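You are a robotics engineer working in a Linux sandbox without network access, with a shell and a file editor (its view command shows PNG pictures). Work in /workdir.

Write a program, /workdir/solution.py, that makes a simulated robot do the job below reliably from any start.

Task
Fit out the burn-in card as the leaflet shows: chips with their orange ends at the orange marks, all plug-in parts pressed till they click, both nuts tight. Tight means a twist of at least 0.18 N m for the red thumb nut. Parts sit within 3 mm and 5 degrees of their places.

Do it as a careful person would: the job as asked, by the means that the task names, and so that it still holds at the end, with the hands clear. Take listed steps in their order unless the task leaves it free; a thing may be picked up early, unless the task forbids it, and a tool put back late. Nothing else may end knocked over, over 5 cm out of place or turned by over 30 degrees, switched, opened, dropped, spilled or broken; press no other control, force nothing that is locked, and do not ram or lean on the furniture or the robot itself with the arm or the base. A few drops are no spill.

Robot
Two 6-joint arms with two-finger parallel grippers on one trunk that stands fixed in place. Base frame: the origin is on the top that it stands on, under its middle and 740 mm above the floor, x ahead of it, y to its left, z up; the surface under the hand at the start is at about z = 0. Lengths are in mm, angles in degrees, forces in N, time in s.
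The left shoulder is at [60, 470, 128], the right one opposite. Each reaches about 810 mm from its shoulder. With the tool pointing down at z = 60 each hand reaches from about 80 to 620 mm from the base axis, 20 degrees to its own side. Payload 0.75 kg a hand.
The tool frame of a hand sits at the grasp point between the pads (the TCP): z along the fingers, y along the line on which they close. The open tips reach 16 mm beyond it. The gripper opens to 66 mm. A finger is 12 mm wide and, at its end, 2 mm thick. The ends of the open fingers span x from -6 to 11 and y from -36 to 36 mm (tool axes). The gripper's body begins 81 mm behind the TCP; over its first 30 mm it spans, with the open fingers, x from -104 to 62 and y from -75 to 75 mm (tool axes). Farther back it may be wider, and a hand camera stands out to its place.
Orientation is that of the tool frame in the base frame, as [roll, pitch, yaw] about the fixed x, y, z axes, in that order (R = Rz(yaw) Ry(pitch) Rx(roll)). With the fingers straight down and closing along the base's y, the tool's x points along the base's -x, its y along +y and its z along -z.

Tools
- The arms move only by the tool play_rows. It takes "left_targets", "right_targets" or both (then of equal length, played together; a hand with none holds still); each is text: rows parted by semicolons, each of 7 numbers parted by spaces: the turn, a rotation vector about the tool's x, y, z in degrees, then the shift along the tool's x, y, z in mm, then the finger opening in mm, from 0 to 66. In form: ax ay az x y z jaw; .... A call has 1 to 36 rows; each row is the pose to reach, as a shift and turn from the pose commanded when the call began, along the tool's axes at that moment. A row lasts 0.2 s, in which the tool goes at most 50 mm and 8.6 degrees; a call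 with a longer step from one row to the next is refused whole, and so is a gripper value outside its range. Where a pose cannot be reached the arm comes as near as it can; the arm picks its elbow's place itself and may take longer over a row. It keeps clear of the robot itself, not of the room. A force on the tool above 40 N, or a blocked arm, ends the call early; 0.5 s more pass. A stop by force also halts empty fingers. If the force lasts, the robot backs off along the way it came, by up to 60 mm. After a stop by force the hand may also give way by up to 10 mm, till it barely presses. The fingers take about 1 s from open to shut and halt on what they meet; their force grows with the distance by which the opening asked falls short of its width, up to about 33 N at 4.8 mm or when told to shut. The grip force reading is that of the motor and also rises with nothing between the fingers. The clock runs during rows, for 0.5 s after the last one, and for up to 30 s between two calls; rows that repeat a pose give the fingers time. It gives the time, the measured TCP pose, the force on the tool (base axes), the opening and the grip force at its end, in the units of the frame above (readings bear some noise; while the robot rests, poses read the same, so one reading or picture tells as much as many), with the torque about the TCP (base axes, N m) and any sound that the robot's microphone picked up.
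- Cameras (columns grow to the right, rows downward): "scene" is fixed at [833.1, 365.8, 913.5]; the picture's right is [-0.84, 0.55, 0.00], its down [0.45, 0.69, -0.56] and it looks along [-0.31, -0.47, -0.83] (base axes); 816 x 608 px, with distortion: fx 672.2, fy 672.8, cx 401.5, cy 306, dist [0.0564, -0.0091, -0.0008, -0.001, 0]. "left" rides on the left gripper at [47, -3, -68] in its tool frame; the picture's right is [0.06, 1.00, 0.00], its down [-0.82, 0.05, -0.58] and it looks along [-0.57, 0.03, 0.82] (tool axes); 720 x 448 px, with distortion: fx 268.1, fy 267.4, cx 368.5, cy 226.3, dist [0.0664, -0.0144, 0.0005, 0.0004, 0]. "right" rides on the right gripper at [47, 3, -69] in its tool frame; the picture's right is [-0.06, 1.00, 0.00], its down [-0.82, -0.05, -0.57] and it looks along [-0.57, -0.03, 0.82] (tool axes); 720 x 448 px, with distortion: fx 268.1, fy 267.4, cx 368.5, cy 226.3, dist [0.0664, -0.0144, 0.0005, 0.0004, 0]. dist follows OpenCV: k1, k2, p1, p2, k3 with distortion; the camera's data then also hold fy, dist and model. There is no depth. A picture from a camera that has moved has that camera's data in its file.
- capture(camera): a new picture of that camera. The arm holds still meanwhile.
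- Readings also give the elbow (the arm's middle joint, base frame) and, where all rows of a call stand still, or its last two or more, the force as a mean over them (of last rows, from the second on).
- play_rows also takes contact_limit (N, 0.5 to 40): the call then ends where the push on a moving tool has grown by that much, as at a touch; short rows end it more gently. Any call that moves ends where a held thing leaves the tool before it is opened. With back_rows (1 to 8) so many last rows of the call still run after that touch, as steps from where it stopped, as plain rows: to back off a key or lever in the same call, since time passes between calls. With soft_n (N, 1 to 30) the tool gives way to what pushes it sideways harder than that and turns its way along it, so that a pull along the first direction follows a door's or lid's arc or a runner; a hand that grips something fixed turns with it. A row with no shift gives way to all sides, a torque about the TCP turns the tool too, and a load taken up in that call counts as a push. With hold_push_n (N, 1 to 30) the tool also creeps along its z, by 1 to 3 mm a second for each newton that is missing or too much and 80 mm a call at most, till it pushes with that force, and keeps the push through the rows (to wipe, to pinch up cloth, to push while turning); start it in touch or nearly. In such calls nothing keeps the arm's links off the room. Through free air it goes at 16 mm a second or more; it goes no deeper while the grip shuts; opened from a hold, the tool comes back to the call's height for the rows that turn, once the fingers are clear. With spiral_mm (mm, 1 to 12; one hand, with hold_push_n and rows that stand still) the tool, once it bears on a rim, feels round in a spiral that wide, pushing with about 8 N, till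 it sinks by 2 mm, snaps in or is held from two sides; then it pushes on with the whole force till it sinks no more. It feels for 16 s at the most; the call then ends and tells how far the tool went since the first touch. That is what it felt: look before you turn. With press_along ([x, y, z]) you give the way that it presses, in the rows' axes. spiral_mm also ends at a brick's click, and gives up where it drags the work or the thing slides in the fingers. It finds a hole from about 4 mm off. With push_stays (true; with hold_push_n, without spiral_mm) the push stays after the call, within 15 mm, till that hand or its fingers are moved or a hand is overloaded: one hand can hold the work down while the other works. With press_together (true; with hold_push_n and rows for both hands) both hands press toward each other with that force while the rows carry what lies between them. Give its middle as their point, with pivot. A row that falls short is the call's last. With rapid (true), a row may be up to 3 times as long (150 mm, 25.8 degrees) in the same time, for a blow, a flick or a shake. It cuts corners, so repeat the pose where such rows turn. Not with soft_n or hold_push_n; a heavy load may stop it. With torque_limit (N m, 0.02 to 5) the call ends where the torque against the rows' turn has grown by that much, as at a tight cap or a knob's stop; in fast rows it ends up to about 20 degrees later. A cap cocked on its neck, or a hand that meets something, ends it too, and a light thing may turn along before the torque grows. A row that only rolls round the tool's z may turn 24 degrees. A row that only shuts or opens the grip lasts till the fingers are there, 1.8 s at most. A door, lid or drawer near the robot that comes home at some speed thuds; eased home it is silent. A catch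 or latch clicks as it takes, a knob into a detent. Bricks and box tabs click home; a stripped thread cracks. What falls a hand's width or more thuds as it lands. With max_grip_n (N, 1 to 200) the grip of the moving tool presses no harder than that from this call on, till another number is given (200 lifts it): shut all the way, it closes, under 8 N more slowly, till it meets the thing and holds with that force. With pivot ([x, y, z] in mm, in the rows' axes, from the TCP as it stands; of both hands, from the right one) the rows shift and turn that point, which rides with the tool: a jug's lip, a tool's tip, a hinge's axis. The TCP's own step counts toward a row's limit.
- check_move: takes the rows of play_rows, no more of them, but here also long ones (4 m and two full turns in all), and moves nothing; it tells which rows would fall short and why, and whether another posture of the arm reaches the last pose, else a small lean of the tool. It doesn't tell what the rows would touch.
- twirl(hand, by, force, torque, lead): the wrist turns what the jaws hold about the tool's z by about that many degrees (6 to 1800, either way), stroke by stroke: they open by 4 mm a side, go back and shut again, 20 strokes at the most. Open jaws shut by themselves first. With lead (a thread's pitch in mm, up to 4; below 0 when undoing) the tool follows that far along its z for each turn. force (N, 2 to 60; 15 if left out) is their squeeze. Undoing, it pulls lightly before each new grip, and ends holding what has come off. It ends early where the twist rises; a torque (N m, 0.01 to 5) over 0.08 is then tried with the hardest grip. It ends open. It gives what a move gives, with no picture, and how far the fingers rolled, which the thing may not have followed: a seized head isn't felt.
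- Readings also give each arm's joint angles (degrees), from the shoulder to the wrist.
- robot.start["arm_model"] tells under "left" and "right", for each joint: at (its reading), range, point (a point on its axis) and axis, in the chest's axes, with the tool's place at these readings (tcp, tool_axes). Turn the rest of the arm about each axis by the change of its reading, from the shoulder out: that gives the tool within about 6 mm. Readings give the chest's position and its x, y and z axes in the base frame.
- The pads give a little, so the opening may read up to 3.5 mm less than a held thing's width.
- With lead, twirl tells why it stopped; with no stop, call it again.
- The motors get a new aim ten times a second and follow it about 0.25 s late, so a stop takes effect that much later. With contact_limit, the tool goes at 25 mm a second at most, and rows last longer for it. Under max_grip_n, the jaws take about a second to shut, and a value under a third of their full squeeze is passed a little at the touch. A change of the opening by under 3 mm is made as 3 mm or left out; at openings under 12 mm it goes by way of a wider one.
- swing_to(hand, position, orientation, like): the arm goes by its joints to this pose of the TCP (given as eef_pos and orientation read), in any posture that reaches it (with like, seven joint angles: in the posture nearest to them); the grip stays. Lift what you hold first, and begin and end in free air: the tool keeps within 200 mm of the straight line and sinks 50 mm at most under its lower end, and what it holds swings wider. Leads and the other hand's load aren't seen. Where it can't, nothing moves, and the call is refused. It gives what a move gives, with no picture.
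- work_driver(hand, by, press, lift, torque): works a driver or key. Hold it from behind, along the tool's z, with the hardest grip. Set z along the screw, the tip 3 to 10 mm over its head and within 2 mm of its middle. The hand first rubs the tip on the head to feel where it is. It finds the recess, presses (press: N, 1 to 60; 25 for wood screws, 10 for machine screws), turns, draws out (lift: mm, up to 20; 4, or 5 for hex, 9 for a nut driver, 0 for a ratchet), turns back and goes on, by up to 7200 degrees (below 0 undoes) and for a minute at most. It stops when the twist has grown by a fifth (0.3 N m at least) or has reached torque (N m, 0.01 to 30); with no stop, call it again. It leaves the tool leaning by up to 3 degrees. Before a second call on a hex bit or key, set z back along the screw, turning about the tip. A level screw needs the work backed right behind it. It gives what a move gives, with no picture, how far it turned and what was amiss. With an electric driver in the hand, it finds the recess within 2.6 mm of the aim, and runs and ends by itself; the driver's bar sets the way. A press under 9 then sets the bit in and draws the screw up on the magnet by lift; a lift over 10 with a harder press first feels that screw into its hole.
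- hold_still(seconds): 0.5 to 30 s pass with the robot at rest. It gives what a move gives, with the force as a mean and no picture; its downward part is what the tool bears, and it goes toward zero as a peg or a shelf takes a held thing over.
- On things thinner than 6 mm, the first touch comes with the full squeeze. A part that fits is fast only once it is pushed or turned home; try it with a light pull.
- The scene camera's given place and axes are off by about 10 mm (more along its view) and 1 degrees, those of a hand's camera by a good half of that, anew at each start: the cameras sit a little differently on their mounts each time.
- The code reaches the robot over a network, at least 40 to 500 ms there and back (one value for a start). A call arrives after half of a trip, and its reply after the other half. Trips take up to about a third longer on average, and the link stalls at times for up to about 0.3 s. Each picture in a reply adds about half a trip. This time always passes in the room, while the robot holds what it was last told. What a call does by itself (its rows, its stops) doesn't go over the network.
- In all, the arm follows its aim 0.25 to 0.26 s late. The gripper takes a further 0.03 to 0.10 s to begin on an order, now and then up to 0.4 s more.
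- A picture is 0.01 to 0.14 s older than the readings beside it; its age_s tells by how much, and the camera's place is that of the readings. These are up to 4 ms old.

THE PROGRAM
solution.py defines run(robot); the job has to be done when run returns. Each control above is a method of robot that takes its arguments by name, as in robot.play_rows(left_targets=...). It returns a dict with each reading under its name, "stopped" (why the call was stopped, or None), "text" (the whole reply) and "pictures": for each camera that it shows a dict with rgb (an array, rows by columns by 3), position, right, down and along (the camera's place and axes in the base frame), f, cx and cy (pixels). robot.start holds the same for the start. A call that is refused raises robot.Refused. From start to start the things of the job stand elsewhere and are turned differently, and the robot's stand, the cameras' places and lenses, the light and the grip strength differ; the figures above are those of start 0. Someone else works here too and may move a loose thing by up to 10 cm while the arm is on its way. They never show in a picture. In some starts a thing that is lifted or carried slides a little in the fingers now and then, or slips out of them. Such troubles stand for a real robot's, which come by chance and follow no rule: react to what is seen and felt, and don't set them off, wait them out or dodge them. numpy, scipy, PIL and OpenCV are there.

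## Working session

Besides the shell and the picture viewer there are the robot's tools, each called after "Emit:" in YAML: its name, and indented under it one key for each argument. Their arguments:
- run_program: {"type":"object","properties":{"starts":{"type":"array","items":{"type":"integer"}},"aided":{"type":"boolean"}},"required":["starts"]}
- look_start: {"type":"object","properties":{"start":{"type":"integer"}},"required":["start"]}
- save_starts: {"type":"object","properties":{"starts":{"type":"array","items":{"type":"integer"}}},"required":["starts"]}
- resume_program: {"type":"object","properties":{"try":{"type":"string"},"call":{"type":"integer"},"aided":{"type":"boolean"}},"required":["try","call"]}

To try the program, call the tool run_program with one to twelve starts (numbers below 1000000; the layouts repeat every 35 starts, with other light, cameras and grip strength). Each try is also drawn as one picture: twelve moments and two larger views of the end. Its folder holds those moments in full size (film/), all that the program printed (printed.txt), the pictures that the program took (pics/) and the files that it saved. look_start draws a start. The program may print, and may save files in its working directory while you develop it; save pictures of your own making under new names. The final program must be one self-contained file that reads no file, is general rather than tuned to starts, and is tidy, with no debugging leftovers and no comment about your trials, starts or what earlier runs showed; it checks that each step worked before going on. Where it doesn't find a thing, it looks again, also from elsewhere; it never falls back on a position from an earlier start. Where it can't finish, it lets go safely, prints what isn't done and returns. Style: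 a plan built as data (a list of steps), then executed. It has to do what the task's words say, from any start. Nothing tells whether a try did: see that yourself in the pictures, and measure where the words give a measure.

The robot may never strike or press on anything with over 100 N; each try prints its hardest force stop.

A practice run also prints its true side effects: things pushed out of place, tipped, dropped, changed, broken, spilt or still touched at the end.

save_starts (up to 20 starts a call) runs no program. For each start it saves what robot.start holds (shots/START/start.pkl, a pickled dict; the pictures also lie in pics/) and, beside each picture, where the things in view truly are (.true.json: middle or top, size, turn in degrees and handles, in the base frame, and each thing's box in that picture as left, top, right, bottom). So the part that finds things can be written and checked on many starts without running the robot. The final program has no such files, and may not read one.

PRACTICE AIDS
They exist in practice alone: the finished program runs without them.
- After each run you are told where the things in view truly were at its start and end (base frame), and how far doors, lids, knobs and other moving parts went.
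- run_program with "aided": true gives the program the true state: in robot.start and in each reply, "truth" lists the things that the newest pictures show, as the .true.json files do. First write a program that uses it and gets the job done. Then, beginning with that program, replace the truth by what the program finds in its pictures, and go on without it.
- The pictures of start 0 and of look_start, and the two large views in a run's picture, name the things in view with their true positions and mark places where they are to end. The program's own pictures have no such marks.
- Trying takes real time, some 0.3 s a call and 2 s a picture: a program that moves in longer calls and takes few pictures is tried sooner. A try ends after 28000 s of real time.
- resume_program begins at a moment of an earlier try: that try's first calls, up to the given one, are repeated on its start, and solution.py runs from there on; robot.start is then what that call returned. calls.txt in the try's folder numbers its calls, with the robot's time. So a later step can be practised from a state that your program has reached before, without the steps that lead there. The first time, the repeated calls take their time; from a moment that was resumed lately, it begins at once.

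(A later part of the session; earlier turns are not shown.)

```bash
cd /workdir && wc -l src/*.py dev/*.py && cat build.sh && cat src/00_head.py src/10_geom.py src/20_kin.py src/30_view.py
```

```text
    19 src/00_head.py
    90 src/10_geom.py
    51 src/20_kin.py
   203 src/30_view.py
    48 src/40_card.py
   124 src/42_parts.py
    66 src/45_hand.py
    61 src/50_calibration.py
    52 src/55_space.py
   235 src/60_arm.py
   140 src/65_room.py
   162 src/68_finding.py
   125 src/70_planner.py
   163 src/80_bench.py
   147 src/82_looking.py
   160 src/85_handling.py
   145 src/87_fitting.py
    88 src/90_plan.py
    33 dev/e1.py
    14 dev/e2.py
    21 dev/full.py
    81 dev/spy.py
    30 dev/survey.py
  2258 total
#!/bin/bash
cd /workdir
cat src/[0-9]*.py > solution.py
if [ -n "$1" ]; then cat dev/spy.py >> solution.py; for f in "$@"; do cat dev/$f.py >> solution.py; done; fi
python -m py_compile solution.py && wc -l solution.py
python tools/lint.py
"""Fits out the burn-in card: chips, heat sinks, clamp bar, thumb nuts and plug-in parts.

The card's known shape calibrates the arms and the cameras. Parts are found by colour and
measured by fitting boxes to their edges. A planner chooses hands and grasps, and turns or
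passes on a part by way of the table where one grasp will not do.

Lengths are in mm, angles in degrees, and poses are 4 x 4 matrices in the base frame.
"""
import collections
import copy
import functools
import itertools
from dataclasses import dataclass, field

import cv2
import numpy as np
from scipy.optimize import least_squares
from scipy.spatial.transform import Rotation


# ---------------------------------------------------------------- geometry

X, Y, Z = np.eye(3)
CORNERS = np.array(list(itertools.product((-.5, .5), repeat=3)))


def unit(v):
    return v / np.maximum(np.linalg.norm(v, axis=-1, keepdims=True), 1e-12)


def shift(x, y=None, z=None):
    """Pose(s) of a pure translation, from a vector or from three numbers."""
    v = np.asarray(x if y is None else (x, y, z), float)
    pose = np.zeros(v.shape[:-1] + (4, 4)) + np.eye(4)
    pose[..., :3, 3] = v
    return pose


def turn(axis, angle):
    """Pose(s) of a turn about axis 0, 1 or 2."""
    a = np.radians(np.asarray(angle, float))
    i, j = (axis + 1) % 3, (axis + 2) % 3
    pose = np.zeros(a.shape + (4, 4)) + np.eye(4)
    pose[..., i, i] = pose[..., j, j] = np.cos(a)
    pose[..., j, i] = np.sin(a)
    pose[..., i, j] = -np.sin(a)
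    return pose


def twist(v):
    """Pose(s) from a shift and a rotation vector, six numbers each."""
    v = np.asarray(v, float)
    pose = shift(v[..., :3])
    pose[..., :3, :3] = Rotation.from_rotvec(v[..., 3:], degrees=True).as_matrix()
    return pose


def untwist(pose):
    turned = Rotation.from_matrix(pose[..., :3, :3]).as_rotvec(degrees=True)
    return np.concatenate([pose[..., :3, 3], turned], -1)


def frame(x, y, z, origin=(0, 0, 0)):
    pose = shift(origin)
    pose[:3, :3] = Rotation.from_matrix(np.column_stack([x, y, z])).as_matrix()
    return pose


def inv(pose):
    out = np.zeros(pose.shape) + np.eye(4)
    out[..., :3, :3] = np.swapaxes(pose[..., :3, :3], -1, -2)
    out[..., :3, 3] = -(out[..., :3, :3] @ pose[..., :3, 3:])[..., 0]
    return out


def carry(pose, points):
    """Points moved by one pose, or by each pose of a stack."""
    points = np.asarray(points, float)
    if pose.ndim == 2:
        return points @ pose[:3, :3].T + pose[:3, 3]
    return points @ np.swapaxes(pose[..., :3, :3], -1, -2) + pose[..., None, :3, 3]


def nudge(pose, v):
    """The pose shifted, and turned about its own origin, along the base axes."""
    out = twist(v) @ shift(-pose[:3, 3]) @ pose
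    out[..., :3, 3] += pose[:3, 3]
    return out


def offset(pose, other):
    """The nudge that brings a pose to the other one."""
    v = untwist(other @ inv(pose))
    v[..., :3] = other[..., :3, 3] - pose[..., :3, 3]
    return v


def apart(pose, other):
    """Distance and angle between two poses."""
    v = offset(pose, other)
    return np.linalg.norm(v[..., :3], axis=-1), np.linalg.norm(v[..., 3:], axis=-1)


def heading(v):
    return np.degrees(np.arctan2(v[..., 1], v[..., 0]))


DOWN = turn(1, 180)


# ---------------------------------------------------------------- kinematics

JOINT_AXES = (2, 1, 1, 2, 1, 2)
LINKS = shift([(0, 0, 0), (59.55, 0, 300), (0, 0, 200), (0, 0, 100), (0, 0, 0), (0, 0, 199.75)])
JOINT_LOW = np.array([-100, -40, 19, -150, 8, -170.])
JOINT_HIGH = np.array([100, 68, 160, 150, 122, 170.])


def joint_frames(shoulder, q):
    """The frame of each joint after its turn, and last that of the tool."""
    pose, frames = shift(shoulder), []
    for k, axis in enumerate(JOINT_AXES):
        frames.append(pose @ turn(axis, q[..., k]))
        pose = frames[-1] @ LINKS[k]
    return frames + [pose]


def forward(shoulder, q):
    return joint_frames(shoulder, q)[-1]


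def inverse(shoulder, tool):
    """Joint angles (elbow up, wrist unflipped) for tool pose(s); NaN where out of reach."""
    wrist = (tool @ inv(LINKS[5]))[..., :3, 3] - shoulder
    upper, fore = np.linalg.norm(LINKS[1, :3, 3]), LINKS[2, 2, 3] + LINKS[3, 2, 3]
    crook = np.arctan2(LINKS[1, 0, 3], LINKS[1, 2, 3])
    span = np.linalg.norm(wrist, axis=-1)
    with np.errstate(invalid="ignore"):
        lift = np.arccos((upper ** 2 + span ** 2 - fore ** 2) / (2 * upper * span))
        bend = np.arccos((span ** 2 - upper ** 2 - fore ** 2) / (2 * upper * fore))
    q = [heading(wrist), np.degrees(np.arccos(wrist[..., 2] / span) - lift - crook), np.degrees(bend + crook)]
    rest = inv(turn(2, q[0]) @ turn(1, q[1] + q[2])) @ tool
    q += [heading(rest[..., :3, 2]), np.degrees(np.arccos(np.clip(rest[..., 2, 2], -1, 1))),
          np.degrees(np.arctan2(rest[..., 2, 1], -rest[..., 2, 0]))]
    return np.stack(q, -1)


def within_limits(q, margin=0.):
    return ((q >= JOINT_LOW + margin) & (q <= JOINT_HIGH - margin)).all(-1)


def jacobian(shoulder, q):
    """The tool's nudge for one degree of each joint, as columns."""
    return offset(forward(shoulder, q), forward(shoulder, q + .01 * np.eye(6))).T / .01


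def joints_near(shoulder, q, tool):
    """Refines coarse joint angles by the finer reading of the tool's pose."""
    slopes = jacobian(shoulder, q)
    return q + slopes.T @ np.linalg.solve(slopes @ slopes.T + .05 * np.eye(6), offset(forward(shoulder, q), tool))

# ---------------------------------------------------------------- pictures and edges


def ramp(value, low, high):
    return np.clip((value - low) / (high - low), 0, 1)


def colour_maps(rgb):
    """How much each pixel looks like each colour, from 0 to 100. The beige table sets the white balance."""
    logs = np.log(rgb + 8)
    u, v = logs[..., 0] - logs[..., 1], logs[..., 2] - logs[..., 1]
    table = (np.abs(u - .02) < .08) & (np.abs(v + .13) < .08) & (rgb[..., 1] > 130)
    if table.sum() > 5000:
        u, v = u - np.median(u[table]) + .02, v - np.median(v[table]) - .13
    hue, strength, light = np.degrees(np.arctan2(v, u)), np.hypot(u, v), rgb.max(2)
    bluish = (v + .13 - u + .02) / .63  # 0 on the table, 1 on a tray
    plain = ramp(np.abs(u + v + .08), .2, .12) * ramp(bluish, .1, .2) * ramp(bluish, .8, .62)
    dark = cv2.morphologyEx(ramp(light, 90, 55) * ramp(strength, .65, .45), cv2.MORPH_CLOSE, np.ones((5, 5)))
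    maps = {"red": ramp(strength, .2, .45) * ramp(np.abs(hue), 36, 24),
            "orange": ramp(strength, .35, .6) * ramp(np.abs(hue + 54), 22, 15),
            "yellow": ramp(strength, .3, .55) * ramp(np.abs(hue + 87), 19, 12),
            "blue": ramp(v, .32, .48) * ramp(v + .5 * u, .14, .24) * ramp(u, 0, -.15),
            "drab": np.maximum(dark, plain),
            "table": ramp(np.hypot(u - .02, v + .13), .11, .07) * ramp(light, 90, 120),
            "dark": ramp(light, 130, 90),
            "chip": np.maximum(ramp(bluish, .8, .5) * ramp(u, -.25, -.15), dark)}
    return {name: (100 * value).astype(np.uint8) for name, value in maps.items()}


class View:
    """A picture with its lens and the best known pose of its camera."""

    def __init__(self, picture):
        self.rgb = np.ascontiguousarray(picture["rgb"][..., :3])
        self.smooth = cv2.GaussianBlur(self.rgb.astype(np.float32), (0, 0), .7)
        self.free = np.ones(self.rgb.shape[:2], np.uint8)
        self.pose = frame(picture["right"], picture["down"], picture["along"], picture["position"])
        self.focal = np.array([picture["f"], picture.get("fy", picture["f"])], float)
        self.centre = np.array([picture["cx"], picture["cy"]], float)
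        self.dist = np.array(picture.get("dist", np.zeros(5)), float)
        self.q = self.opening = None  # of the arm that carries the camera
        self.colours = {}

    @property
    def eye(self):
        return self.pose[:3, 3]

    def project(self, points):
        """Pixels of points; those far outside the field of view stay outside the picture."""
        local = carry(inv(self.pose), points)
        plane = local[..., :2] / np.maximum(local[..., 2:], 1e-3)
        x, y = plane[..., 0], plane[..., 1]
        k1, k2, p1, p2, k3 = self.dist
        r2 = np.minimum(x * x + y * y, 3.)
        x, y = np.clip(x, -1.7, 1.7), np.clip(y, -1.7, 1.7)
        skew = np.stack([2 * p1 * x * y + p2 * (r2 + 2 * x * x), p1 * (r2 + 2 * y * y) + 2 * p2 * x * y], -1)
        bent = plane * (1 + r2 * (k1 + r2 * (k2 + r2 * k3)))[..., None] + skew
        return np.clip(bent * self.focal + self.centre, -2e4, 2e4)

    def rays(self, pixels):
        plane = (np.asarray(pixels, float) - self.centre) / self.focal
        plane = cv2.undistortPoints(plane.reshape(-1, 1, 2), np.eye(3), self.dist).reshape(plane.shape)
        return np.concatenate([plane, np.ones(plane.shape[:-1] + (1,))], -1) @ self.pose[:3, :3].T

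    def at_height(self, pixels, z):
        rays = self.rays(pixels)
        return self.eye + rays * ((z - self.eye[2]) / np.minimum(rays[..., 2:], -1e-3))

    def sample(self, pixels, image=None, nearest=False):
        image = self.smooth if image is None else image
        grid = np.asarray(pixels, np.float32)
        flat = grid.reshape(-1, grid.shape[-2] if grid.ndim > 1 else 1, 2)
        out = cv2.remap(image, flat, None, cv2.INTER_NEAREST if nearest else cv2.INTER_LINEAR)
        return out.reshape(grid.shape[:-1] + image.shape[2:])

    def shows(self, points):
        return self.sample(self.project(points), self.free, nearest=True) > 0

    def unmasked(self, pose):
        view = copy.copy(self)
        view.pose, view.free = pose, np.ones_like(self.free)
        return view

    def without(self, solids):
        """The same picture with the pixels of these solids left out."""
        view = copy.copy(self)
        view.free = self.free.copy()
        for solid in solids:
            if carry(inv(self.pose), solid)[:, 2].min() > 5:
                cv2.fillConvexPoly(view.free, self.outline(solid), 0, shift=4)
        return view

    def likeness(self, colour):
        if not self.colours:
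            self.colours.update(colour_maps(self.smooth))
        return self.colours[colour]

    def tinted(self, colour):
        """The same picture in grey, bright where it has that colour."""
        view = copy.copy(self)
        view.smooth = cv2.cvtColor(self.likeness(colour), cv2.COLOR_GRAY2RGB).astype(np.float32)
        return view

    def outline(self, points):
        """Convex outline of points, in sixteenths of a pixel."""
        return cv2.convexHull(np.round(self.project(points) * 16).astype(np.int32))


@dataclass
class Edges:
    """Points on a model's edges. Where `tint` is set, that mix of colours falls towards `outward`."""
    points: np.ndarray
    along: np.ndarray
    outward: np.ndarray
    tint: np.ndarray

    @staticmethod
    def line(start, end, outward, count, tint=(0, 0, 0), trim=.85):
        start, end = np.asarray(start, float), np.asarray(end, float)
        steps = .5 + trim * ((np.arange(count) + .5) / count - .5)
        rows = [np.tile(np.asarray(v, float), (count, 1)) for v in (unit(end - start), outward, tint)]
        return Edges(start + steps[:, None] * (end - start), *rows)

    @staticmethod
    def join(pieces):
        return Edges(*(np.concatenate(c) for c in zip(*((e.points, e.along, e.outward, e.tint) for e in pieces))))

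    def moved(self, pose):
        spin = pose[:3, :3].T
        return Edges(carry(pose, self.points), self.along @ spin, self.outward @ spin, self.tint)

    def only(self, keep):
        return Edges(self.points[keep], self.along[keep], self.outward[keep], self.tint[keep])


def seek_edges(view, edges, radius):
    """Searches across each edge point. Gives image normals, offsets in pixels, strengths and visibility."""
    pixels = view.project(edges.points)
    along = unit(view.project(edges.points + .3 * edges.along) - pixels)
    normal = along[:, ::-1] * (-1, 1)
    normal *= np.where(((view.project(edges.points + .3 * edges.outward) - pixels) * normal).sum(1) < 0, -1, 1)[:, None]
    steps = np.arange(-radius - 1, radius + 1.01, .5)
    across = pixels[:, None] + normal[:, None] * steps[:, None]
    profile = sum(view.sample(across + k * along[:, None]) for k in (-1.5, 0, 1.5)) / 3
    free = view.sample(across, view.free, nearest=True) > 0
    fall = profile[:, :-2] - profile[:, 2:]
    response = np.where(edges.tint.any(1)[:, None], (fall * edges.tint[:, None]).sum(2), np.linalg.norm(fall, axis=2))
    before, peak, after = response[:, :-2], response[:, 1:-1], response[:, 2:]
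    steps = steps[2:-2]
    score = np.where((peak >= before) & (peak >= after) & free[:, :-4] & free[:, 4:], peak, 0)
    best = np.arange(len(pixels)), (score * np.exp(-.5 * (steps / radius) ** 2)).argmax(1)
    curve = np.minimum(before[best] - 2 * peak[best] + after[best], -1e-6)
    found = steps[best[1]] + np.clip(.25 * (before[best] - after[best]) / curve, -.5, .5)
    middle = len(steps) // 2 + 2
    return normal, found, score[best], free[:, middle - 2:middle + 3].all(1)


@dataclass
class Fit:
    pose: np.ndarray
    information: np.ndarray
    hits: int
    seen: int

    @property
    def share(self):
        return self.hits / max(self.seen, 1)


def fit_edges(views, model, pose, spread, radii, least=3., prior=None):
    """Fits the pose of a model, given as model(eye) -> Edges in its own frame, to pictures.

    `spread` tells how far each of the six nudges from `prior` (the start, if left out) is likely to go.
    """
    prior = pose if prior is None else prior
    stiffness = np.diag(1 / np.asarray(spread, float) ** 2) if np.ndim(spread) == 1 else np.linalg.inv(spread)
    information, hits, seen = np.zeros((6, 6)), 0, 0
    for radius in radii:
        rows, gaps, seen = [np.zeros((0, 6))], [np.zeros(0)], 0
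        for view in views:
            edges = model(carry(inv(pose), view.eye)).moved(pose)
            edges = edges.only(view.shows(edges.points)) if len(edges.points) else edges
            if not len(edges.points):
                continue
            normal, found, strength, visible = seek_edges(view, edges, radius)
            good = visible & (strength > least)
            points = edges.points[good]
            slope = view.project(points[:, None] + .05 * np.eye(3)) - view.project(points)[:, None]
            slope = (slope * normal[good][:, None]).sum(2) / .05
            rows.append(np.hstack([slope, np.radians(np.cross(points - pose[:3, 3], slope))]))
            gaps.append(found[good])
            seen += visible.sum()
        rows, gaps = np.vstack(rows), np.concatenate(gaps)
        strayed, step, noise = offset(prior, pose), np.zeros(6), max(.5, radius / 4)
        for _ in range(5):
            weights = 1 / (noise ** 2 + (gaps - rows @ step) ** 2)
            information = rows.T @ (rows * weights[:, None])
            step = np.linalg.solve(information + stiffness, rows.T @ (weights * gaps) - stiffness @ strayed)
        pose = nudge(pose, step)
        hits = int((np.abs(gaps - rows @ step) < .8).sum())
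    return Fit(pose, information, hits, int(seen))
```

```bash
cd /workdir && cat src/40_card.py src/42_parts.py src/45_hand.py
```

```text
# ---------------------------------------------------------------- the card

BOARD_Z = 21.8
BOARD_SIZE = (185., 264.5)
CARD_SIZE = (190., 270., BOARD_Z)
STUD_TOP = 91.8
STUDS = {"S1": (-55., -118.), "S2": (-55., 118.)}
CHANNELS = (-75., -25., 25., 75.)
# Sockets by name: middle (x, y), outer size (x, y) and height, in the card's frame.
SOCKETS = {
    **{f"U{k + 1}": (-55., y, 42., 34., 5.7) for k, y in enumerate(CHANNELS)},
    **{f"R{k + 1}": (8., y, 36., 26., 8.6) for k, y in enumerate(CHANNELS)},
    "F1": (64., -100., 21., 32., 8.6), "F2": (64., -58., 21., 32., 8.6),
    "J1": (64., -8., 32., 21., 8.6), "J2": (64., 34., 32., 21., 8.6),
    "K1": (64., 94., 30., 38., 8.6),
}
WHITE, BLACK, ORANGE, GREEN = (.5, 0, .5), (0, -1, 0), (1, -.5, -.5), (-1, 1, 0)


def rectangle(x, y, z, length, width, counts, tint):
    """The four sides of a level rectangle, each as (outward, middle, edges)."""
    for outward, count in zip((X, -X, Y, -Y), counts):
        middle = np.array([x, y, z]) + outward * (length / 2, width / 2, 0)
        half = np.cross(Z, outward) * (length / 2, width / 2, 0)
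        yield outward, middle, Edges.line(middle - half, middle + half, outward, count, tint)


def card_outline():
    """All edges of the card, and for each point on which side of its wall the eye has to be (0: any)."""
    pieces = []
    for name, (x, y, length, width, height) in SOCKETS.items():
        black = name.startswith("U")
        top = rectangle(x, y, BOARD_Z + height, length, width, [4] * 4, BLACK if black else WHITE)
        pieces += [(e, -1 if black else 0) for _, _, e in top]
        if black:
            pieces += [(e, 1) for _, _, e in rectangle(x, y, BOARD_Z, length, width, [4] * 4, BLACK)]
            pieces += [(e, 0) for _, _, e in rectangle(-30.3, y, BOARD_Z, 5.5, 30.5, [3, 0, 1, 1], ORANGE)]
    pieces += [(e, 0) for _, _, e in rectangle(0, 0, BOARD_Z, *BOARD_SIZE, [24, 24, 18, 18], GREEN)]
    return Edges.join([e for e, _ in pieces]), np.concatenate([np.full(len(e.points), s) for e, s in pieces])


CARD_EDGES, CARD_EDGE_SIDES = card_outline()


def card_edges(eye):
    return CARD_EDGES.only(CARD_EDGE_SIDES * ((eye - CARD_EDGES.points) * CARD_EDGES.outward).sum(1) >= 0)



# ---------------------------------------------------------------- the parts

TURNS = np.array([frame(x, y, np.cross(x, y)) for x, y in itertools.product(np.vstack([np.eye(3), -np.eye(3)]), repeat=2)
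                  if x @ y == 0])


def block(pose, size):
    return carry(pose, CORNERS * size)


@dataclass(eq=False)
class Kind:
    """A kind of part: a prism about its z, which points up once it is fitted."""
    name: str
    colour: str
    size: tuple
    count: int
    sides: int = 4
    bevel: float = .35
    marks: tuple = ()  # level patches: x, y, z, length, width, colour
    holes: tuple = ()  # through holes along z: x, diameter
    fins: int = 0  # plates across x, whose tips are all there is of the top
    label: tuple = None  # what tells the top from the other faces: length, width, and its ink
    shade: float = None  # tells drab kinds apart: the log of their brightness against the ground
    halves: int = 2  # in how many turns about z it fits its place
    flips: bool = False  # whether it also fits upside down
    closings: tuple = (0, 1, 2)  # the axes along which fingers can close on it

    def __post_init__(self):
        self.size = np.array(self.size, float)
        angles = np.arange(self.sides) * 360 / self.sides
        normals = carry(turn(2, angles), [X])[:, 0]
        ring = carry(turn(2, angles + 180 / self.sides), [X])[:, 0] / np.cos(np.pi / self.sides)
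        tops, feet = ((ring + way * Z) * (self.size - self.bevel) / 2 for way in (1, -1))
        self.corners = np.vstack([tops, feet])
        lines = [line for k in range(self.sides) for line in (
            (tops[k - 1], tops[k], Z, normals[k]), (feet[k - 1], feet[k], -Z, normals[k]),
            (feet[k], tops[k], normals[k], normals[(k + 1) % self.sides]))]
        counts = [int(np.clip(np.linalg.norm(b - a) / 3.5, 2, 30)) for a, b, _, _ in lines]
        combs = [self.fins > 0 and m[2] > .5 and abs(n[1]) > .5 for _, _, m, n in lines]
        counts = np.where(combs, self.fins, counts)
        self.rims = Edges.join([Edges.line(a, b, m + n, count, trim=1.06 if comb else .85)
                                for (a, b, m, n), count, comb in zip(lines, counts, combs)])
        self.rim_faces = np.repeat([line[2:] for line in lines], counts, 0)
        self.details = [edges for x, y, z, length, width, _ in self.marks
                        for _, _, edges in rectangle(x, y, z, length, width, [3] * 4, (0, 0, 0))]
        ring = carry(turn(2, np.arange(0, 360, 30)), [X])[:, 0]
        self.details += [Edges((x, 0, self.size[2] / 2) + diameter / 2 * ring, np.cross(Z, ring), ring, 0 * ring)
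                         for x, diameter in self.holes]
        # Turns that leave the outline nearly as it is, and those after which the part fits its place just as well.
        self.lookalikes = TURNS[np.abs(np.abs(TURNS[:, :3, :3]) @ self.size - self.size).max(1) < 2.5]
        self.equals = turn(2, np.arange(self.halves) * 360 / self.halves)
        if self.flips:
            self.equals = np.vstack([self.equals, self.equals @ turn(0, 180)])

    def facing(self, eyes):
        """For each rim point, the cosines under which its two faces are seen."""
        return (unit(eyes[..., None, :] - self.rims.points)[..., None, :] * self.rim_faces).sum(-1)

    def silhouette(self, eye):
        facing = self.facing(eye)
        edges = self.rims.only(facing.prod(1) < 0)
        edges.tint = np.full_like(edges.tint, 1 / 3)
        return edges

    def edges(self, eye, details=True):
        facing = self.facing(eye)
        creases = (facing.min(1) > .25) & (np.abs((self.rim_faces[:, 0] * self.rim_faces[:, 1]).sum(1)) < .1)
        seen = [self.rims.only((facing.prod(1) < 0) | creases)]
        return Edges.join(seen + [e for e in self.details if details and unit(eye - e.points[0])[2] > .3])

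    def rests(self):
        """The distinct ways to lie on a level top, as turns."""
        ways = []
        for way in TURNS:
            twins = self.equals if self.colour == "chip" else self.lookalikes
            if not any(np.allclose((way @ twin)[2, :3], old[2, :3]) for twin in twins for old in ways):
                ways.append(way)
        return np.array(ways)

    @property
    def squat(self):
        """Whether it lies best the way that it is fitted."""
        return self.size[2] < self.size[:2].min()

    def solid(self, pose):
        crown = [block(pose @ shift(x, y, z), (length, width, 0)) for x, y, z, length, width, _ in self.marks]
        return np.concatenate([carry(pose, self.corners), *crown], -2)

    def set_on(self, poses, height):
        """The poses, raised or lowered till the part's lowest point is at that height."""
        return shift((height - self.solid(poses)[..., 2].min(-1))[..., None] * Z) @ poses


# Inks: the colours that they add, and a window (across, along; in half millimetres) that their strokes never fill.
DARK_INK, PALE_INK = ((-.6, -.4, 0), (3, 15)), ((.5, .5, 0), (3, 15))
GOLD, FIN_TIPS = ((.5, .5, -1), (15, 3)), ((.2, .2, 0), (15, 15))
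CHIP = Kind("chip", "chip", (34, 26, 12), 4, bevel=0, halves=1,
            marks=((-2, 0, 9, 19, 19, "dark"), (14, 0, 6, 6, 26, "orange")))
SINK = Kind("heat sink", "drab", (44, 36, 28), 4, bevel=0, fins=10, label=(36, 26, FIN_TIPS), shade=-1.3)
BAR = Kind("clamp bar", "drab", (262, 20, 10), 1, bevel=0, holes=((-118, 10), (118, 10)), shade=.15, flips=True, closings=(1,))
NUT = Kind("thumb nut", "red", (29, 29, 12), 2, sides=12, bevel=0, holes=((0, 8.5),), halves=12, flips=True, closings=(0,))
YELLOW_LOAD = Kind("yellow load module", "yellow", (28, 18, 28), 1, label=(5, 12, DARK_INK))
RED_LOAD = Kind("red load module", "red", (28, 18, 28), 1, label=(5, 12, PALE_INK))
WHITE_LOAD = Kind("white load module", "drab", (28, 18, 28), 1, label=(5, 12, DARK_INK), shade=.22)
BLUE_LOAD = Kind("blue load module", "blue", (28, 18, 28), 1, label=(5, 12, PALE_INK))
FUSE = Kind("fuse holder", "orange", (24, 13, 26), 2, label=(15, 6, DARK_INK))
RELAY = Kind("relay", "drab", (30, 22, 30), 1, label=(20, 7, DARK_INK), shade=-.12)
PLUG = Kind("shorting plug", "drab", (24, 13, 26), 2, label=(17, 4, GOLD), shade=-1.)
KINDS = [BAR, CHIP, SINK, NUT, YELLOW_LOAD, RED_LOAD, WHITE_LOAD, BLUE_LOAD, FUSE, RELAY, PLUG]


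@dataclass(eq=False)
class Part:
    """A part that has been found. Till it is `oriented`, any lookalike of its pose may be the true one."""
    kind: Kind
    pose: np.ndarray
    oriented: bool = False
    site: str = None  # where on the card it has been fitted

    def solid(self):
        return self.kind.solid(self.pose)


# ---------------------------------------------------------------- the hand

OPEN = 66.
TIP = np.array([3.4, 0, 16.5])
# Each finger as its camera sees it, y counted outward from the pad: knuckle, tip (three corners), inner rim.
FINGER_OUTLINES = {
    -1: np.array([(15.9, 18.9, -22), (8., 2.4, 16.5), (8., -.2, 16.5), (-1.5, -.3, 16.5), (-20.1, 4.9, -35)]),
    1: np.array([(16.5, 18.5, -22), (8.5, 1.4, 16.9), (8.5, .3, 16.9), (-1.2, .1, 16.3), (-19.8, 5.4, -35)]),
}
# Sections through a finger: z, least and greatest x, thickness.
FINGER_SECTIONS = ((16.5, -1.5, 8.3, 2.3), (11, -3.5, 9.5, 5), (5.5, -5.5, 10.5, 7.5), (0, -7, 11.5, 10),
                   (-8, -10.5, 13, 13), (-16, -14, 15, 16.5), (-25, -18, 17, 20), (-35, -22, 20, 24),
                   (-47, -27, 25, 29), (-60, -30, 28, 29))
HAND_BODY = np.array(
    [(x, y, z) for x, z in ((-40, -105), (-40, -76), (-17, -76), (6, -76), (28, -76), (28, -105))
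     for y in np.linspace(-77, 77, 8)]
    + [(x, y, z) for x, z in ((42, -68), (59, -73), (60, -96)) for y in (-12, 12)]
    + [(x, y, z) for x, z in ((-60, -105), (-80, -98), (-96, -89), (-107, -106), (-118, -124)) for y in (-22, 0, 22)])
# The line of sight that runs just clear of the fingertips, as a frame whose z points along it.
SIGHT = shift(47, 0, -68) @ turn(1, -18)


def finger_outline(side, opening):
    return (FINGER_OUTLINES[side] + (0, opening / 2, 0)) * (1, side, 1)


def finger_edges(opening):
    pieces, dark = [], (-.33,) * 3
    for side in (-1, 1):
        knuckle, outer, inner, lower, rim = finger_outline(side, opening)
        pieces += [Edges.line(outer, knuckle, (1, side, 1), 14, dark, .9),
                   Edges.line(inner, lower, (0, -side, .5), 5, dark, .7),
                   Edges.line(lower, rim, (-.5, -side, 0), 14, dark, .9)]
    return Edges.join(pieces)


def mask_fingers(view, tool, opening, margin):
    """Marks the pixels that the hand itself takes up."""
    view.free[:4] = 0
    for side in (-1, 1):
        pixels = view.project(carry(tool, finger_outline(side, opening)))
        below = pixels[-1] + 600 * unit(pixels[-1] - pixels[-2])
        beside = pixels[0] + (600 * side, -10)
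        shape = np.round(np.vstack([beside, pixels, below, (beside[0], below[1])])).astype(np.int32)
        cv2.fillPoly(view.free, [shape], 0)
        cv2.polylines(view.free, [shape], True, 0, 2 * margin)


def finger_points(opening, shut=None):
    """Points on the room that the fingers sweep between an opening and a narrower one."""
    inner = (opening if shut is None else shut) / 2
    points = []
    for z, low, high, thickness in FINGER_SECTIONS:
        outer = opening / 2 + thickness
        points += [(x, outer, z) for x in np.linspace(low, high, 2 + int((high - low) / 12))]
        points += [(x, y, z) for x in (low, high) for y in (inner, (inner + outer) / 2)]
    return np.vstack([points, np.array(points) * (1, -1, 1)])


def link_points(frames):
    """Points along the middle of the upper arm, the forearm and the wrist."""
    return np.concatenate([carry(frames[1], [(0, 0, 130), (0, 0, 190), (0, 0, 250), (0, 0, 300)]),
                           carry(frames[2], [(0, 0, z) for z in (0, 60, 120, 180, 240, 300)]),
                           carry(frames[-1], [(0, 0, -165), (0, 0, -130)])], -2)
```

```bash
cd /workdir && cat src/50_calibration.py src/55_space.py src/60_arm.py
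```

```text
# ---------------------------------------------------------------- calibration


class Calibration:
    """How an arm and its camera truly stand: joint offsets, camera mount and base, six numbers each."""
    SPREAD = np.array([.01, 3, 3, 3, 3, 3, 6, 6, 6, .6, .6, .6, 25, 25, 5, .5, .5, 2])
    SCATTER = np.diag([.3, .3, .3, .06, .06, .06]) ** 2

    def __init__(self, shoulder, mount):
        self.shoulder, self.given_mount = shoulder, mount
        self.values = np.zeros(18)
        self.card_sights, self.finger_sights = [], []

    def base(self, values=None):
        return shift(self.shoulder) @ twist((self.values if values is None else values)[12:])

    def mount(self, values=None):
        return self.given_mount @ twist((self.values if values is None else values)[6:12])

    def frames(self, q):
        base = self.base()
        return [base @ pose for pose in joint_frames(np.zeros(3), q + self.values[:6])]

    def tool(self, q, values=None):
        values = self.values if values is None else values
        return self.base(values) @ forward(np.zeros(3), q + values[:6])

    def joints(self, tool):
        return inverse(np.zeros(3), inv(self.base()) @ tool) - self.values[:6]

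    @staticmethod
    def sight(view, fit, scatter):
        """A fit as seen from the camera, with the weights of its errors."""
        weights = np.linalg.inv(np.linalg.cholesky(np.linalg.inv(fit.information + 1e-4 * np.eye(6)) + scatter))
        return inv(view.pose) @ fit.pose, weights

    def add_card(self, q, view, fit, card):
        self.card_sights.append((q, card, *self.sight(view, fit, self.SCATTER)))
        self.solve()

    def add_fingers(self, view, fit):
        self.finger_sights.append(self.sight(view, fit, self.SCATTER))
        self.solve()

    def solve(self):
        cards = [np.array(column) for column in zip(*self.card_sights)]
        fingers = [np.array(column) for column in zip(*self.finger_sights)]

        def misfits(values):
            out = [values / self.SPREAD]
            if cards:
                q, card, seen, weights = cards
                out.append(weights @ offset(card, self.tool(q, values) @ self.mount(values) @ seen)[..., None])
            if fingers:
                seen, weights = fingers
                out.append(weights @ untwist(self.mount(values) @ seen)[..., None])
            return np.concatenate([part.ravel() for part in out])

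        self.values = least_squares(misfits, self.values, loss="soft_l1", f_scale=2., max_nfev=20).x


# ---------------------------------------------------------------- free space


class Space:
    """The table as a map of heights. A solid is the corners of a convex body; it fills all room below its top."""
    ORIGIN = np.array([-250., -950.])
    SHAPE = (1900, 1200)

    def __init__(self, solids, bases=()):
        self.solids, self.bases, self.maps = list(solids), list(bases), {}

    def heights(self, margin, bases):
        """Tenths of a millimetre, with every solid grown by the margin."""
        if (margin, bases) not in self.maps:
            layers = [(solid[:, 2].max() + up * margin, out * margin, solid)
                      for solid in self.solids + self.bases * bases for up, out in ((.5, 1.), (1., .6))]
            heights = np.full(self.SHAPE, 10 * margin, np.int16)
            for top, out, solid in sorted(layers, key=lambda layer: layer[0]):
                hull = cv2.convexHull(np.round((solid[:, :2] - self.ORIGIN) * 16).astype(np.int32))
                cv2.fillConvexPoly(heights, hull, round(10 * top), shift=4)
                cv2.polylines(heights, [hull], True, round(10 * top), max(1, round(2 * out - 1)), shift=4)
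            self.maps[margin, bases] = heights
        return self.maps[margin, bases]

    def above(self, points, margin, bases=True):
        """How high the lowest of each set of points lies over the solids grown by the margin."""
        cells = (points[..., :2] + (.5 - self.ORIGIN)).astype(np.int32)
        rows, columns = cells[..., 1].clip(0, self.SHAPE[0] - 1), cells[..., 0].clip(0, self.SHAPE[1] - 1)
        return (points[..., 2] - self.heights(margin, bases)[rows, columns] / 10).min(-1)

    def open_spots(self, low, high, room, count, spacing):
        """Flat places with room around them on the table or a tray, between two corners; first those that both arms reach best."""
        heights = self.heights(0, True)
        flat = ((heights == 0) | (heights == 10 * TRAY_FLOOR)).astype(np.uint8)
        (left, top), (right, bottom) = (np.array([low, high]) - self.ORIGIN).astype(int)
        free = cv2.distanceTransform(flat, cv2.DIST_L2, 3)[top:bottom, left:right]
        x, y = np.meshgrid(np.arange(left, right) + self.ORIGIN[0], np.arange(top, bottom) + self.ORIGIN[1])
        merit = np.where(free > room, 1000 + np.minimum(free, room + 15) - .15 * np.hypot(x - 60, np.abs(y) + 470), 0)
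        spots = []
        while len(spots) < count and merit.max() > 0:
            column, row = cv2.minMaxLoc(merit)[3]
            cv2.circle(merit, (column, row), spacing, 0, -1)
            spots.append((x[row, column], y[row, column], heights[row + top, column + left] / 10))
        return np.array(spots).reshape(-1, 3)

    def clearance(self, frames, fingers, margin):
        """The same for a whole arm. Its bulkier pieces keep a wider berth than the fingers' points."""
        return np.minimum.reduce([self.above(carry(frames[-1], fingers), margin),
                                  self.above(carry(frames[-1], HAND_BODY), margin + 5),
                                  self.above(link_points(frames), margin + 42, bases=False)])


# ---------------------------------------------------------------- moving an arm

SHOULDER = np.eye(6)[1]
CRUISE = 40.  # no hand travels lower than this, in case something has been moved into its way


class Mishap(Exception):
    """Something went wrong that a fresh look and another try may put right."""


def read_pose(reply, side):
    pose = shift(reply[f"{side}_eef_pos"])
    pose[:3, :3] = Rotation.from_euler("xyz", reply[f"{side}_orientation"], degrees=True).as_matrix()
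    return pose


class Arm:
    """One arm. `q` is what its joints read and `aim` what they were last told; friction keeps the two apart."""
    STIFFNESS = np.array([43, 265, 227, 10.4, 37, 10.4])  # N m per radian
    LAGS = np.array([[-.17, -.2, -.85, -.17, -.2, -.17], [.17, -.3, .05, .17, .2, .17]])  # falling, rising
    RELUCTANCE = np.array([1.5, .05, 30, .05, .05, .05])  # to use a joint for fine moves

    def __init__(self, robot, side):
        self.robot, self.side = robot, side
        self.signs = np.array([-1, 1, 1, -1, 1, -1] if side == "left" else [1] * 6)
        self.shoulder = np.add(robot.start["chest position"], robot.start["arm_model"][side]["point"][1])
        mount = inv(read_pose(robot.start, side)) @ View(robot.start["pictures"][side]).pose
        self.model = Calibration(self.shoulder, mount)
        self.lags, self.jaw, self.heard = self.LAGS.copy(), OPEN, ""
        self.part = self.held_width = None
        self.grasped = self.hold = None  # the part's pose in the tool's frame: as it was taken, and as it was last seen
        self.read(robot.start)
        self.lose_aim()

    @property
    def tool(self):
        return self.model.tool(self.q)

    def read(self, reply):
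        coarse = np.delete(reply[f"{self.side}_joint angles"], 2) * self.signs
        self.q = joints_near(self.shoulder, coarse, read_pose(reply, self.side))
        self.width = reply[f"{self.side}_grip_width"]
        self.force = np.array(reply[f"{self.side}_ft_force"])
        self.stopped, self.text = reply["stopped"], reply["text"]
        self.heard += f" {reply['heard']}" if reply.get("heard") else ""

    def lag(self, q, rising):
        """How far the aim has to lead each joint. Raising the arm takes the more, the farther it reaches out."""
        load = np.sin(np.radians(np.cumsum(q[[1, 2, 4]]) + (11, 0, 0))) @ (.56, .3, .1)
        return np.where(rising, self.lags[1], self.lags[0] - 2.6 * max(load, .1) * SHOULDER)

    def learn_lag(self, steps):
        """Adapts to the lag that is left after a move through free air."""
        surprise = (self.aim - self.q - self.lag(self.q, steps > 0)).clip(-.5, .5) * (np.abs(steps) > .02)
        self.lags[(steps > 0).astype(int), range(6)] += .4 * surprise
        self.lags = self.lags.clip(self.LAGS - 1, self.LAGS + 1)

    def slack(self):
        """The aim at which the arm stays where it is and pushes on nothing."""
        return self.q + (self.lag(self.q, True) + self.lag(self.q, False)) / 2

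    def lose_aim(self):
        self.aim, self.aim_known = self.slack(), False

    def regain_aim(self):
        """Rows count from the aim, so after a stop it is set outright. For free air only."""
        if not self.aim_known:
            aim = np.clip(self.aim, JOINT_LOW, JOINT_HIGH)
            pose = forward(self.shoulder, aim)
            self.read(self.robot.swing_to(
                hand=self.side, position=pose[:3, 3].tolist(), like=np.insert(aim * self.signs, 2, 0).tolist(),
                orientation=Rotation.from_matrix(pose[:3, :3]).as_euler("xyz", degrees=True).tolist()))
            self.aim, self.aim_known = aim, not self.stopped

    def play(self, aims, jaw=None, rest=0):
        """Plays a row for each aim, with more put in where one would be too long, and rests for some rows."""
        self.jaw = self.jaw if jaw is None else float(np.clip(jaw, 0, OPEN))
        aims = np.vstack([self.aim, aims, *[aims[-1]] * rest])
        poses = forward(self.shoulder, aims)
        distance, angle = apart(poses[:-1], poses[1:])
        counts = np.ceil(np.maximum(distance / 49, angle / 8.4)).astype(int).clip(1)
        aims = np.vstack([np.linspace(a, b, n + 1)[1:] for a, b, n in zip(aims, aims[1:], counts)])
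        for chunk in np.split(aims, range(36, len(aims), 36)):
            moves = untwist(inv(forward(self.shoulder, self.aim)) @ forward(self.shoulder, chunk))
            rows = ";".join(" ".join(f"{v:.3f}" for v in (*move[3:], *move[:3], self.jaw)) for move in moves)
            self.read(self.robot.play_rows(**{f"{self.side}_targets": rows}))
            self.aim = chunk[-1]
            if self.stopped:
                self.lose_aim()
                raise Mishap(f"the {self.side} arm was stopped: {self.stopped}")

    def ease(self, aim, rows=2, rest=2):
        self.play(np.linspace(self.aim, aim, rows + 1)[1:], rest=rest)

    def grip(self, jaw):
        self.play([self.aim], jaw)

    def paced(self, path, speed):
        """Rows along a path of joint angles, `speed` mm a row at most, starting and ending gently."""
        distance, angle = apart(forward(self.shoulder, path[:-1]), forward(self.shoulder, path[1:]))
        effort = np.maximum.reduce([distance / speed, angle / min(8, speed / 2), np.abs(np.diff(path, axis=0)).max(1) / 10])
        done = np.concatenate([[0], np.cumsum(effort)])
        count = int(np.ceil(done[-1] + 1))
        pace = np.minimum(1, (np.minimum(np.arange(count), np.arange(count)[::-1]) + 1) / 2)
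        marks = np.cumsum(pace) / pace.sum() * done[-1]
        return np.column_stack([np.interp(marks, done, column) for column in path.T])

    def follow(self, path, speed=45., jaw=None, free=True):
        """Takes the joints along a path, each aim leading by the lag that friction causes."""
        rows = self.paced(np.vstack([self.q, path]), speed)
        steps, lag, aims = np.diff(np.vstack([self.q, rows]), axis=0), self.aim - self.q, []
        for row, step in zip(rows, steps):
            kept = lag.clip(self.lag(row, False) - .3, self.lag(row, True) + .3)
            lag = np.where(np.abs(step) < .02, kept, self.lag(row, step > 0))
            aims.append(row + lag)
        self.play(aims, jaw, rest=1)
        if np.abs(self.q - rows[-1]).max() > 4:
            self.lose_aim()
            raise Mishap(f"the {self.side} arm did not get where it was sent")
        if free:
            self.learn_lag(steps[-1])

    def glide(self, tool, speed=12., jaw=None, free=True):
        """Moves the tool in a straight line."""
        start = self.tool
        path = self.model.joints(nudge(start, np.linspace(0, 1, 9)[1:, None] * offset(start, tool)))
        if not within_limits(path, -1.5).all():
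            raise Mishap(f"the {self.side} arm cannot reach that far")
        self.follow(path, speed, jaw, free)

    def rise(self, height, speed=12.):
        """Lifts the tool: straight up where the arm can, else by the shoulder."""
        above = shift(0, 0, height) @ self.tool
        if within_limits(self.model.joints(above)):
            self.glide(above, speed)
        else:
            self.follow([self.q + height / self.slopes(TIP)[2, 1] * SHOULDER], speed)

    def slopes(self, point):
        """The nudge of a point of the tool for one degree of each joint, as columns."""
        return offset(self.tool @ shift(point), self.model.tool(self.q + .01 * np.eye(6)) @ shift(point)).T / .01

    def step(self, steps, rows=2):
        """Moves some joints by small angles, and leaves the aims of the others as they are."""
        goal = self.q + steps
        self.ease(np.where(steps == 0, self.aim, goal + self.lag(goal, steps > 0)), rows)

    def trim(self, tool, point, tolerance=.25, turning=.6):
        """Sets the wrist so that lowering the shoulder will bring a point of the tool to where that pose has it.

        Wrist and shoulder are the joints that make small moves best. `turning` counts a degree of heading in mm.
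        """
        weights = np.array([1, 1, 1, .15, .15, turning])
        for _ in range(5):
            slopes = weights[:, None] * self.slopes(point)
            error = weights * offset(self.tool @ shift(point), tool @ shift(point))
            steps = np.linalg.solve(slopes.T @ slopes + np.diag(self.RELUCTANCE ** 2), slopes.T @ error)
            steps *= (np.abs(steps) * np.linalg.norm(slopes, axis=0) > tolerance) * (1 - SHOULDER)
            if not steps.any():
                break
            self.step(steps)
            self.learn_lag(steps)

    def lower(self, height, point):
        """Lowers a point of the tool to a height, by the shoulder alone. Gives how far it has stayed above it."""
        drop = carry(self.tool, point)[2] - height
        if drop > .4:
            self.step(drop / -self.slopes(point)[2, 1] * SHOULDER, int(np.ceil(drop / 2.5)))
        return carry(self.tool, point)[2] - height

    def press(self, tool, force, point):
        """Pushes a point of the tool down with about that force, on the vertical through a pose."""
        q = self.model.joints(shift(0, 0, (carry(self.tool, point) - carry(tool, point))[2]) @ tool)
        slopes = self.slopes(point)
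        torques = np.degrees(-force * slopes[2]) / 1000
        self.ease(q + self.lag(q, np.linalg.solve(slopes, -np.eye(6)[2]) > 0) + np.degrees(torques / self.STIFFNESS), 3)

    def relax(self):
        """Takes the push off the tool and leaves it where it is."""
        self.ease(self.slack(), 3, 0)

    def hand_points(self, jaw=None):
        if self.part:
            return np.vstack([finger_points(self.width), carry(self.hold, self.part.kind.rims.points)])
        jaw = self.width if jaw is None else jaw
        return finger_points(max(jaw, self.width), min(jaw, self.width))

    def travel(self, goal, space, jaw=None, margin=14):
        """Goes to joint angles, with the shoulder raised as far as it takes to pass over everything."""
        if not within_limits(goal, -1.5):
            raise Mishap(f"the {self.side} arm cannot reach that far")
        straight, lifts, points = np.linspace(self.q, goal, 41), np.arange(0, 80, 2.), self.hand_points(jaw)
        raised = straight[:, None] - lifts[:, None] * SHOULDER
        frames = self.model.frames(raised)
        able = ((raised[..., 1] >= JOINT_LOW[1]) | (lifts == 0)) & (carry(frames[-1], points)[..., 2].min(-1) > CRUISE)
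        for berth in (margin, 6, 2):
            free = able & (space.clearance(frames, points, berth) > 0)
            if free.any(1).all():
                break
        else:
            raise Mishap(f"there is no clear way for the {self.side} arm")
        needed = lifts[free.argmax(1)]
        apart_by = np.abs(np.arange(41)[:, None] - np.arange(41)).clip(1) - 1
        lift = (needed - apart_by * np.abs(goal - self.q).max() / 60).max(1).clip(0)
        lift = np.minimum(lift, np.where(free, lifts, 0).max(1))
        path = np.vstack([straight - lift[:, None] * SHOULDER, goal])
        if not self.aim_known:
            self.follow(np.linspace(self.q, path[0] - SHOULDER, 3), 20., free=False)
            self.regain_aim()
        self.follow(np.vstack([np.linspace(a, b, 4)[1:] for a, b in zip([self.q, *path], path)]), jaw=jaw)

    def capture(self):
        """A picture from the hand's camera, at the pose that the calibration gives it."""
        view = View(self.robot.capture(camera=self.side)["pictures"][self.side])
        self.q = joints_near(self.shoulder, self.q, view.pose @ inv(self.model.given_mount))
        view.q, view.opening = self.q, self.width
        self.place_view(view)
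        return view

    def place_view(self, view):
        tool = self.model.tool(view.q)
        view.pose, view.free = tool @ self.model.mount(), np.ones_like(view.free)
        mask_fingers(view, tool, view.opening, 4 if self.model.finger_sights else 25)

    def viewpoints(self, target, distance, slants, space, margin):
        """Joint angles from which the camera sees the target past the fingers, and its lines of sight."""
        slant, azimuth, roll = (v.ravel() for v in np.meshgrid(slants, np.arange(0, 360, 20), np.arange(0, 360, 30)))
        sights = shift(target) @ turn(2, azimuth) @ turn(1, 180 - slant) @ turn(2, roll)
        q = self.model.joints(sights @ shift(0, 0, -distance) @ inv(SIGHT))
        good = within_limits(q, 3) & (np.abs(q[:, 3]) < 80) & (q[:, 4] > 20)
        q, sights = q[good], sights[good]
        good = space.clearance(self.model.frames(q), self.hand_points(OPEN), margin) > 0
        return q[good], sights[good, :3, 2]
```

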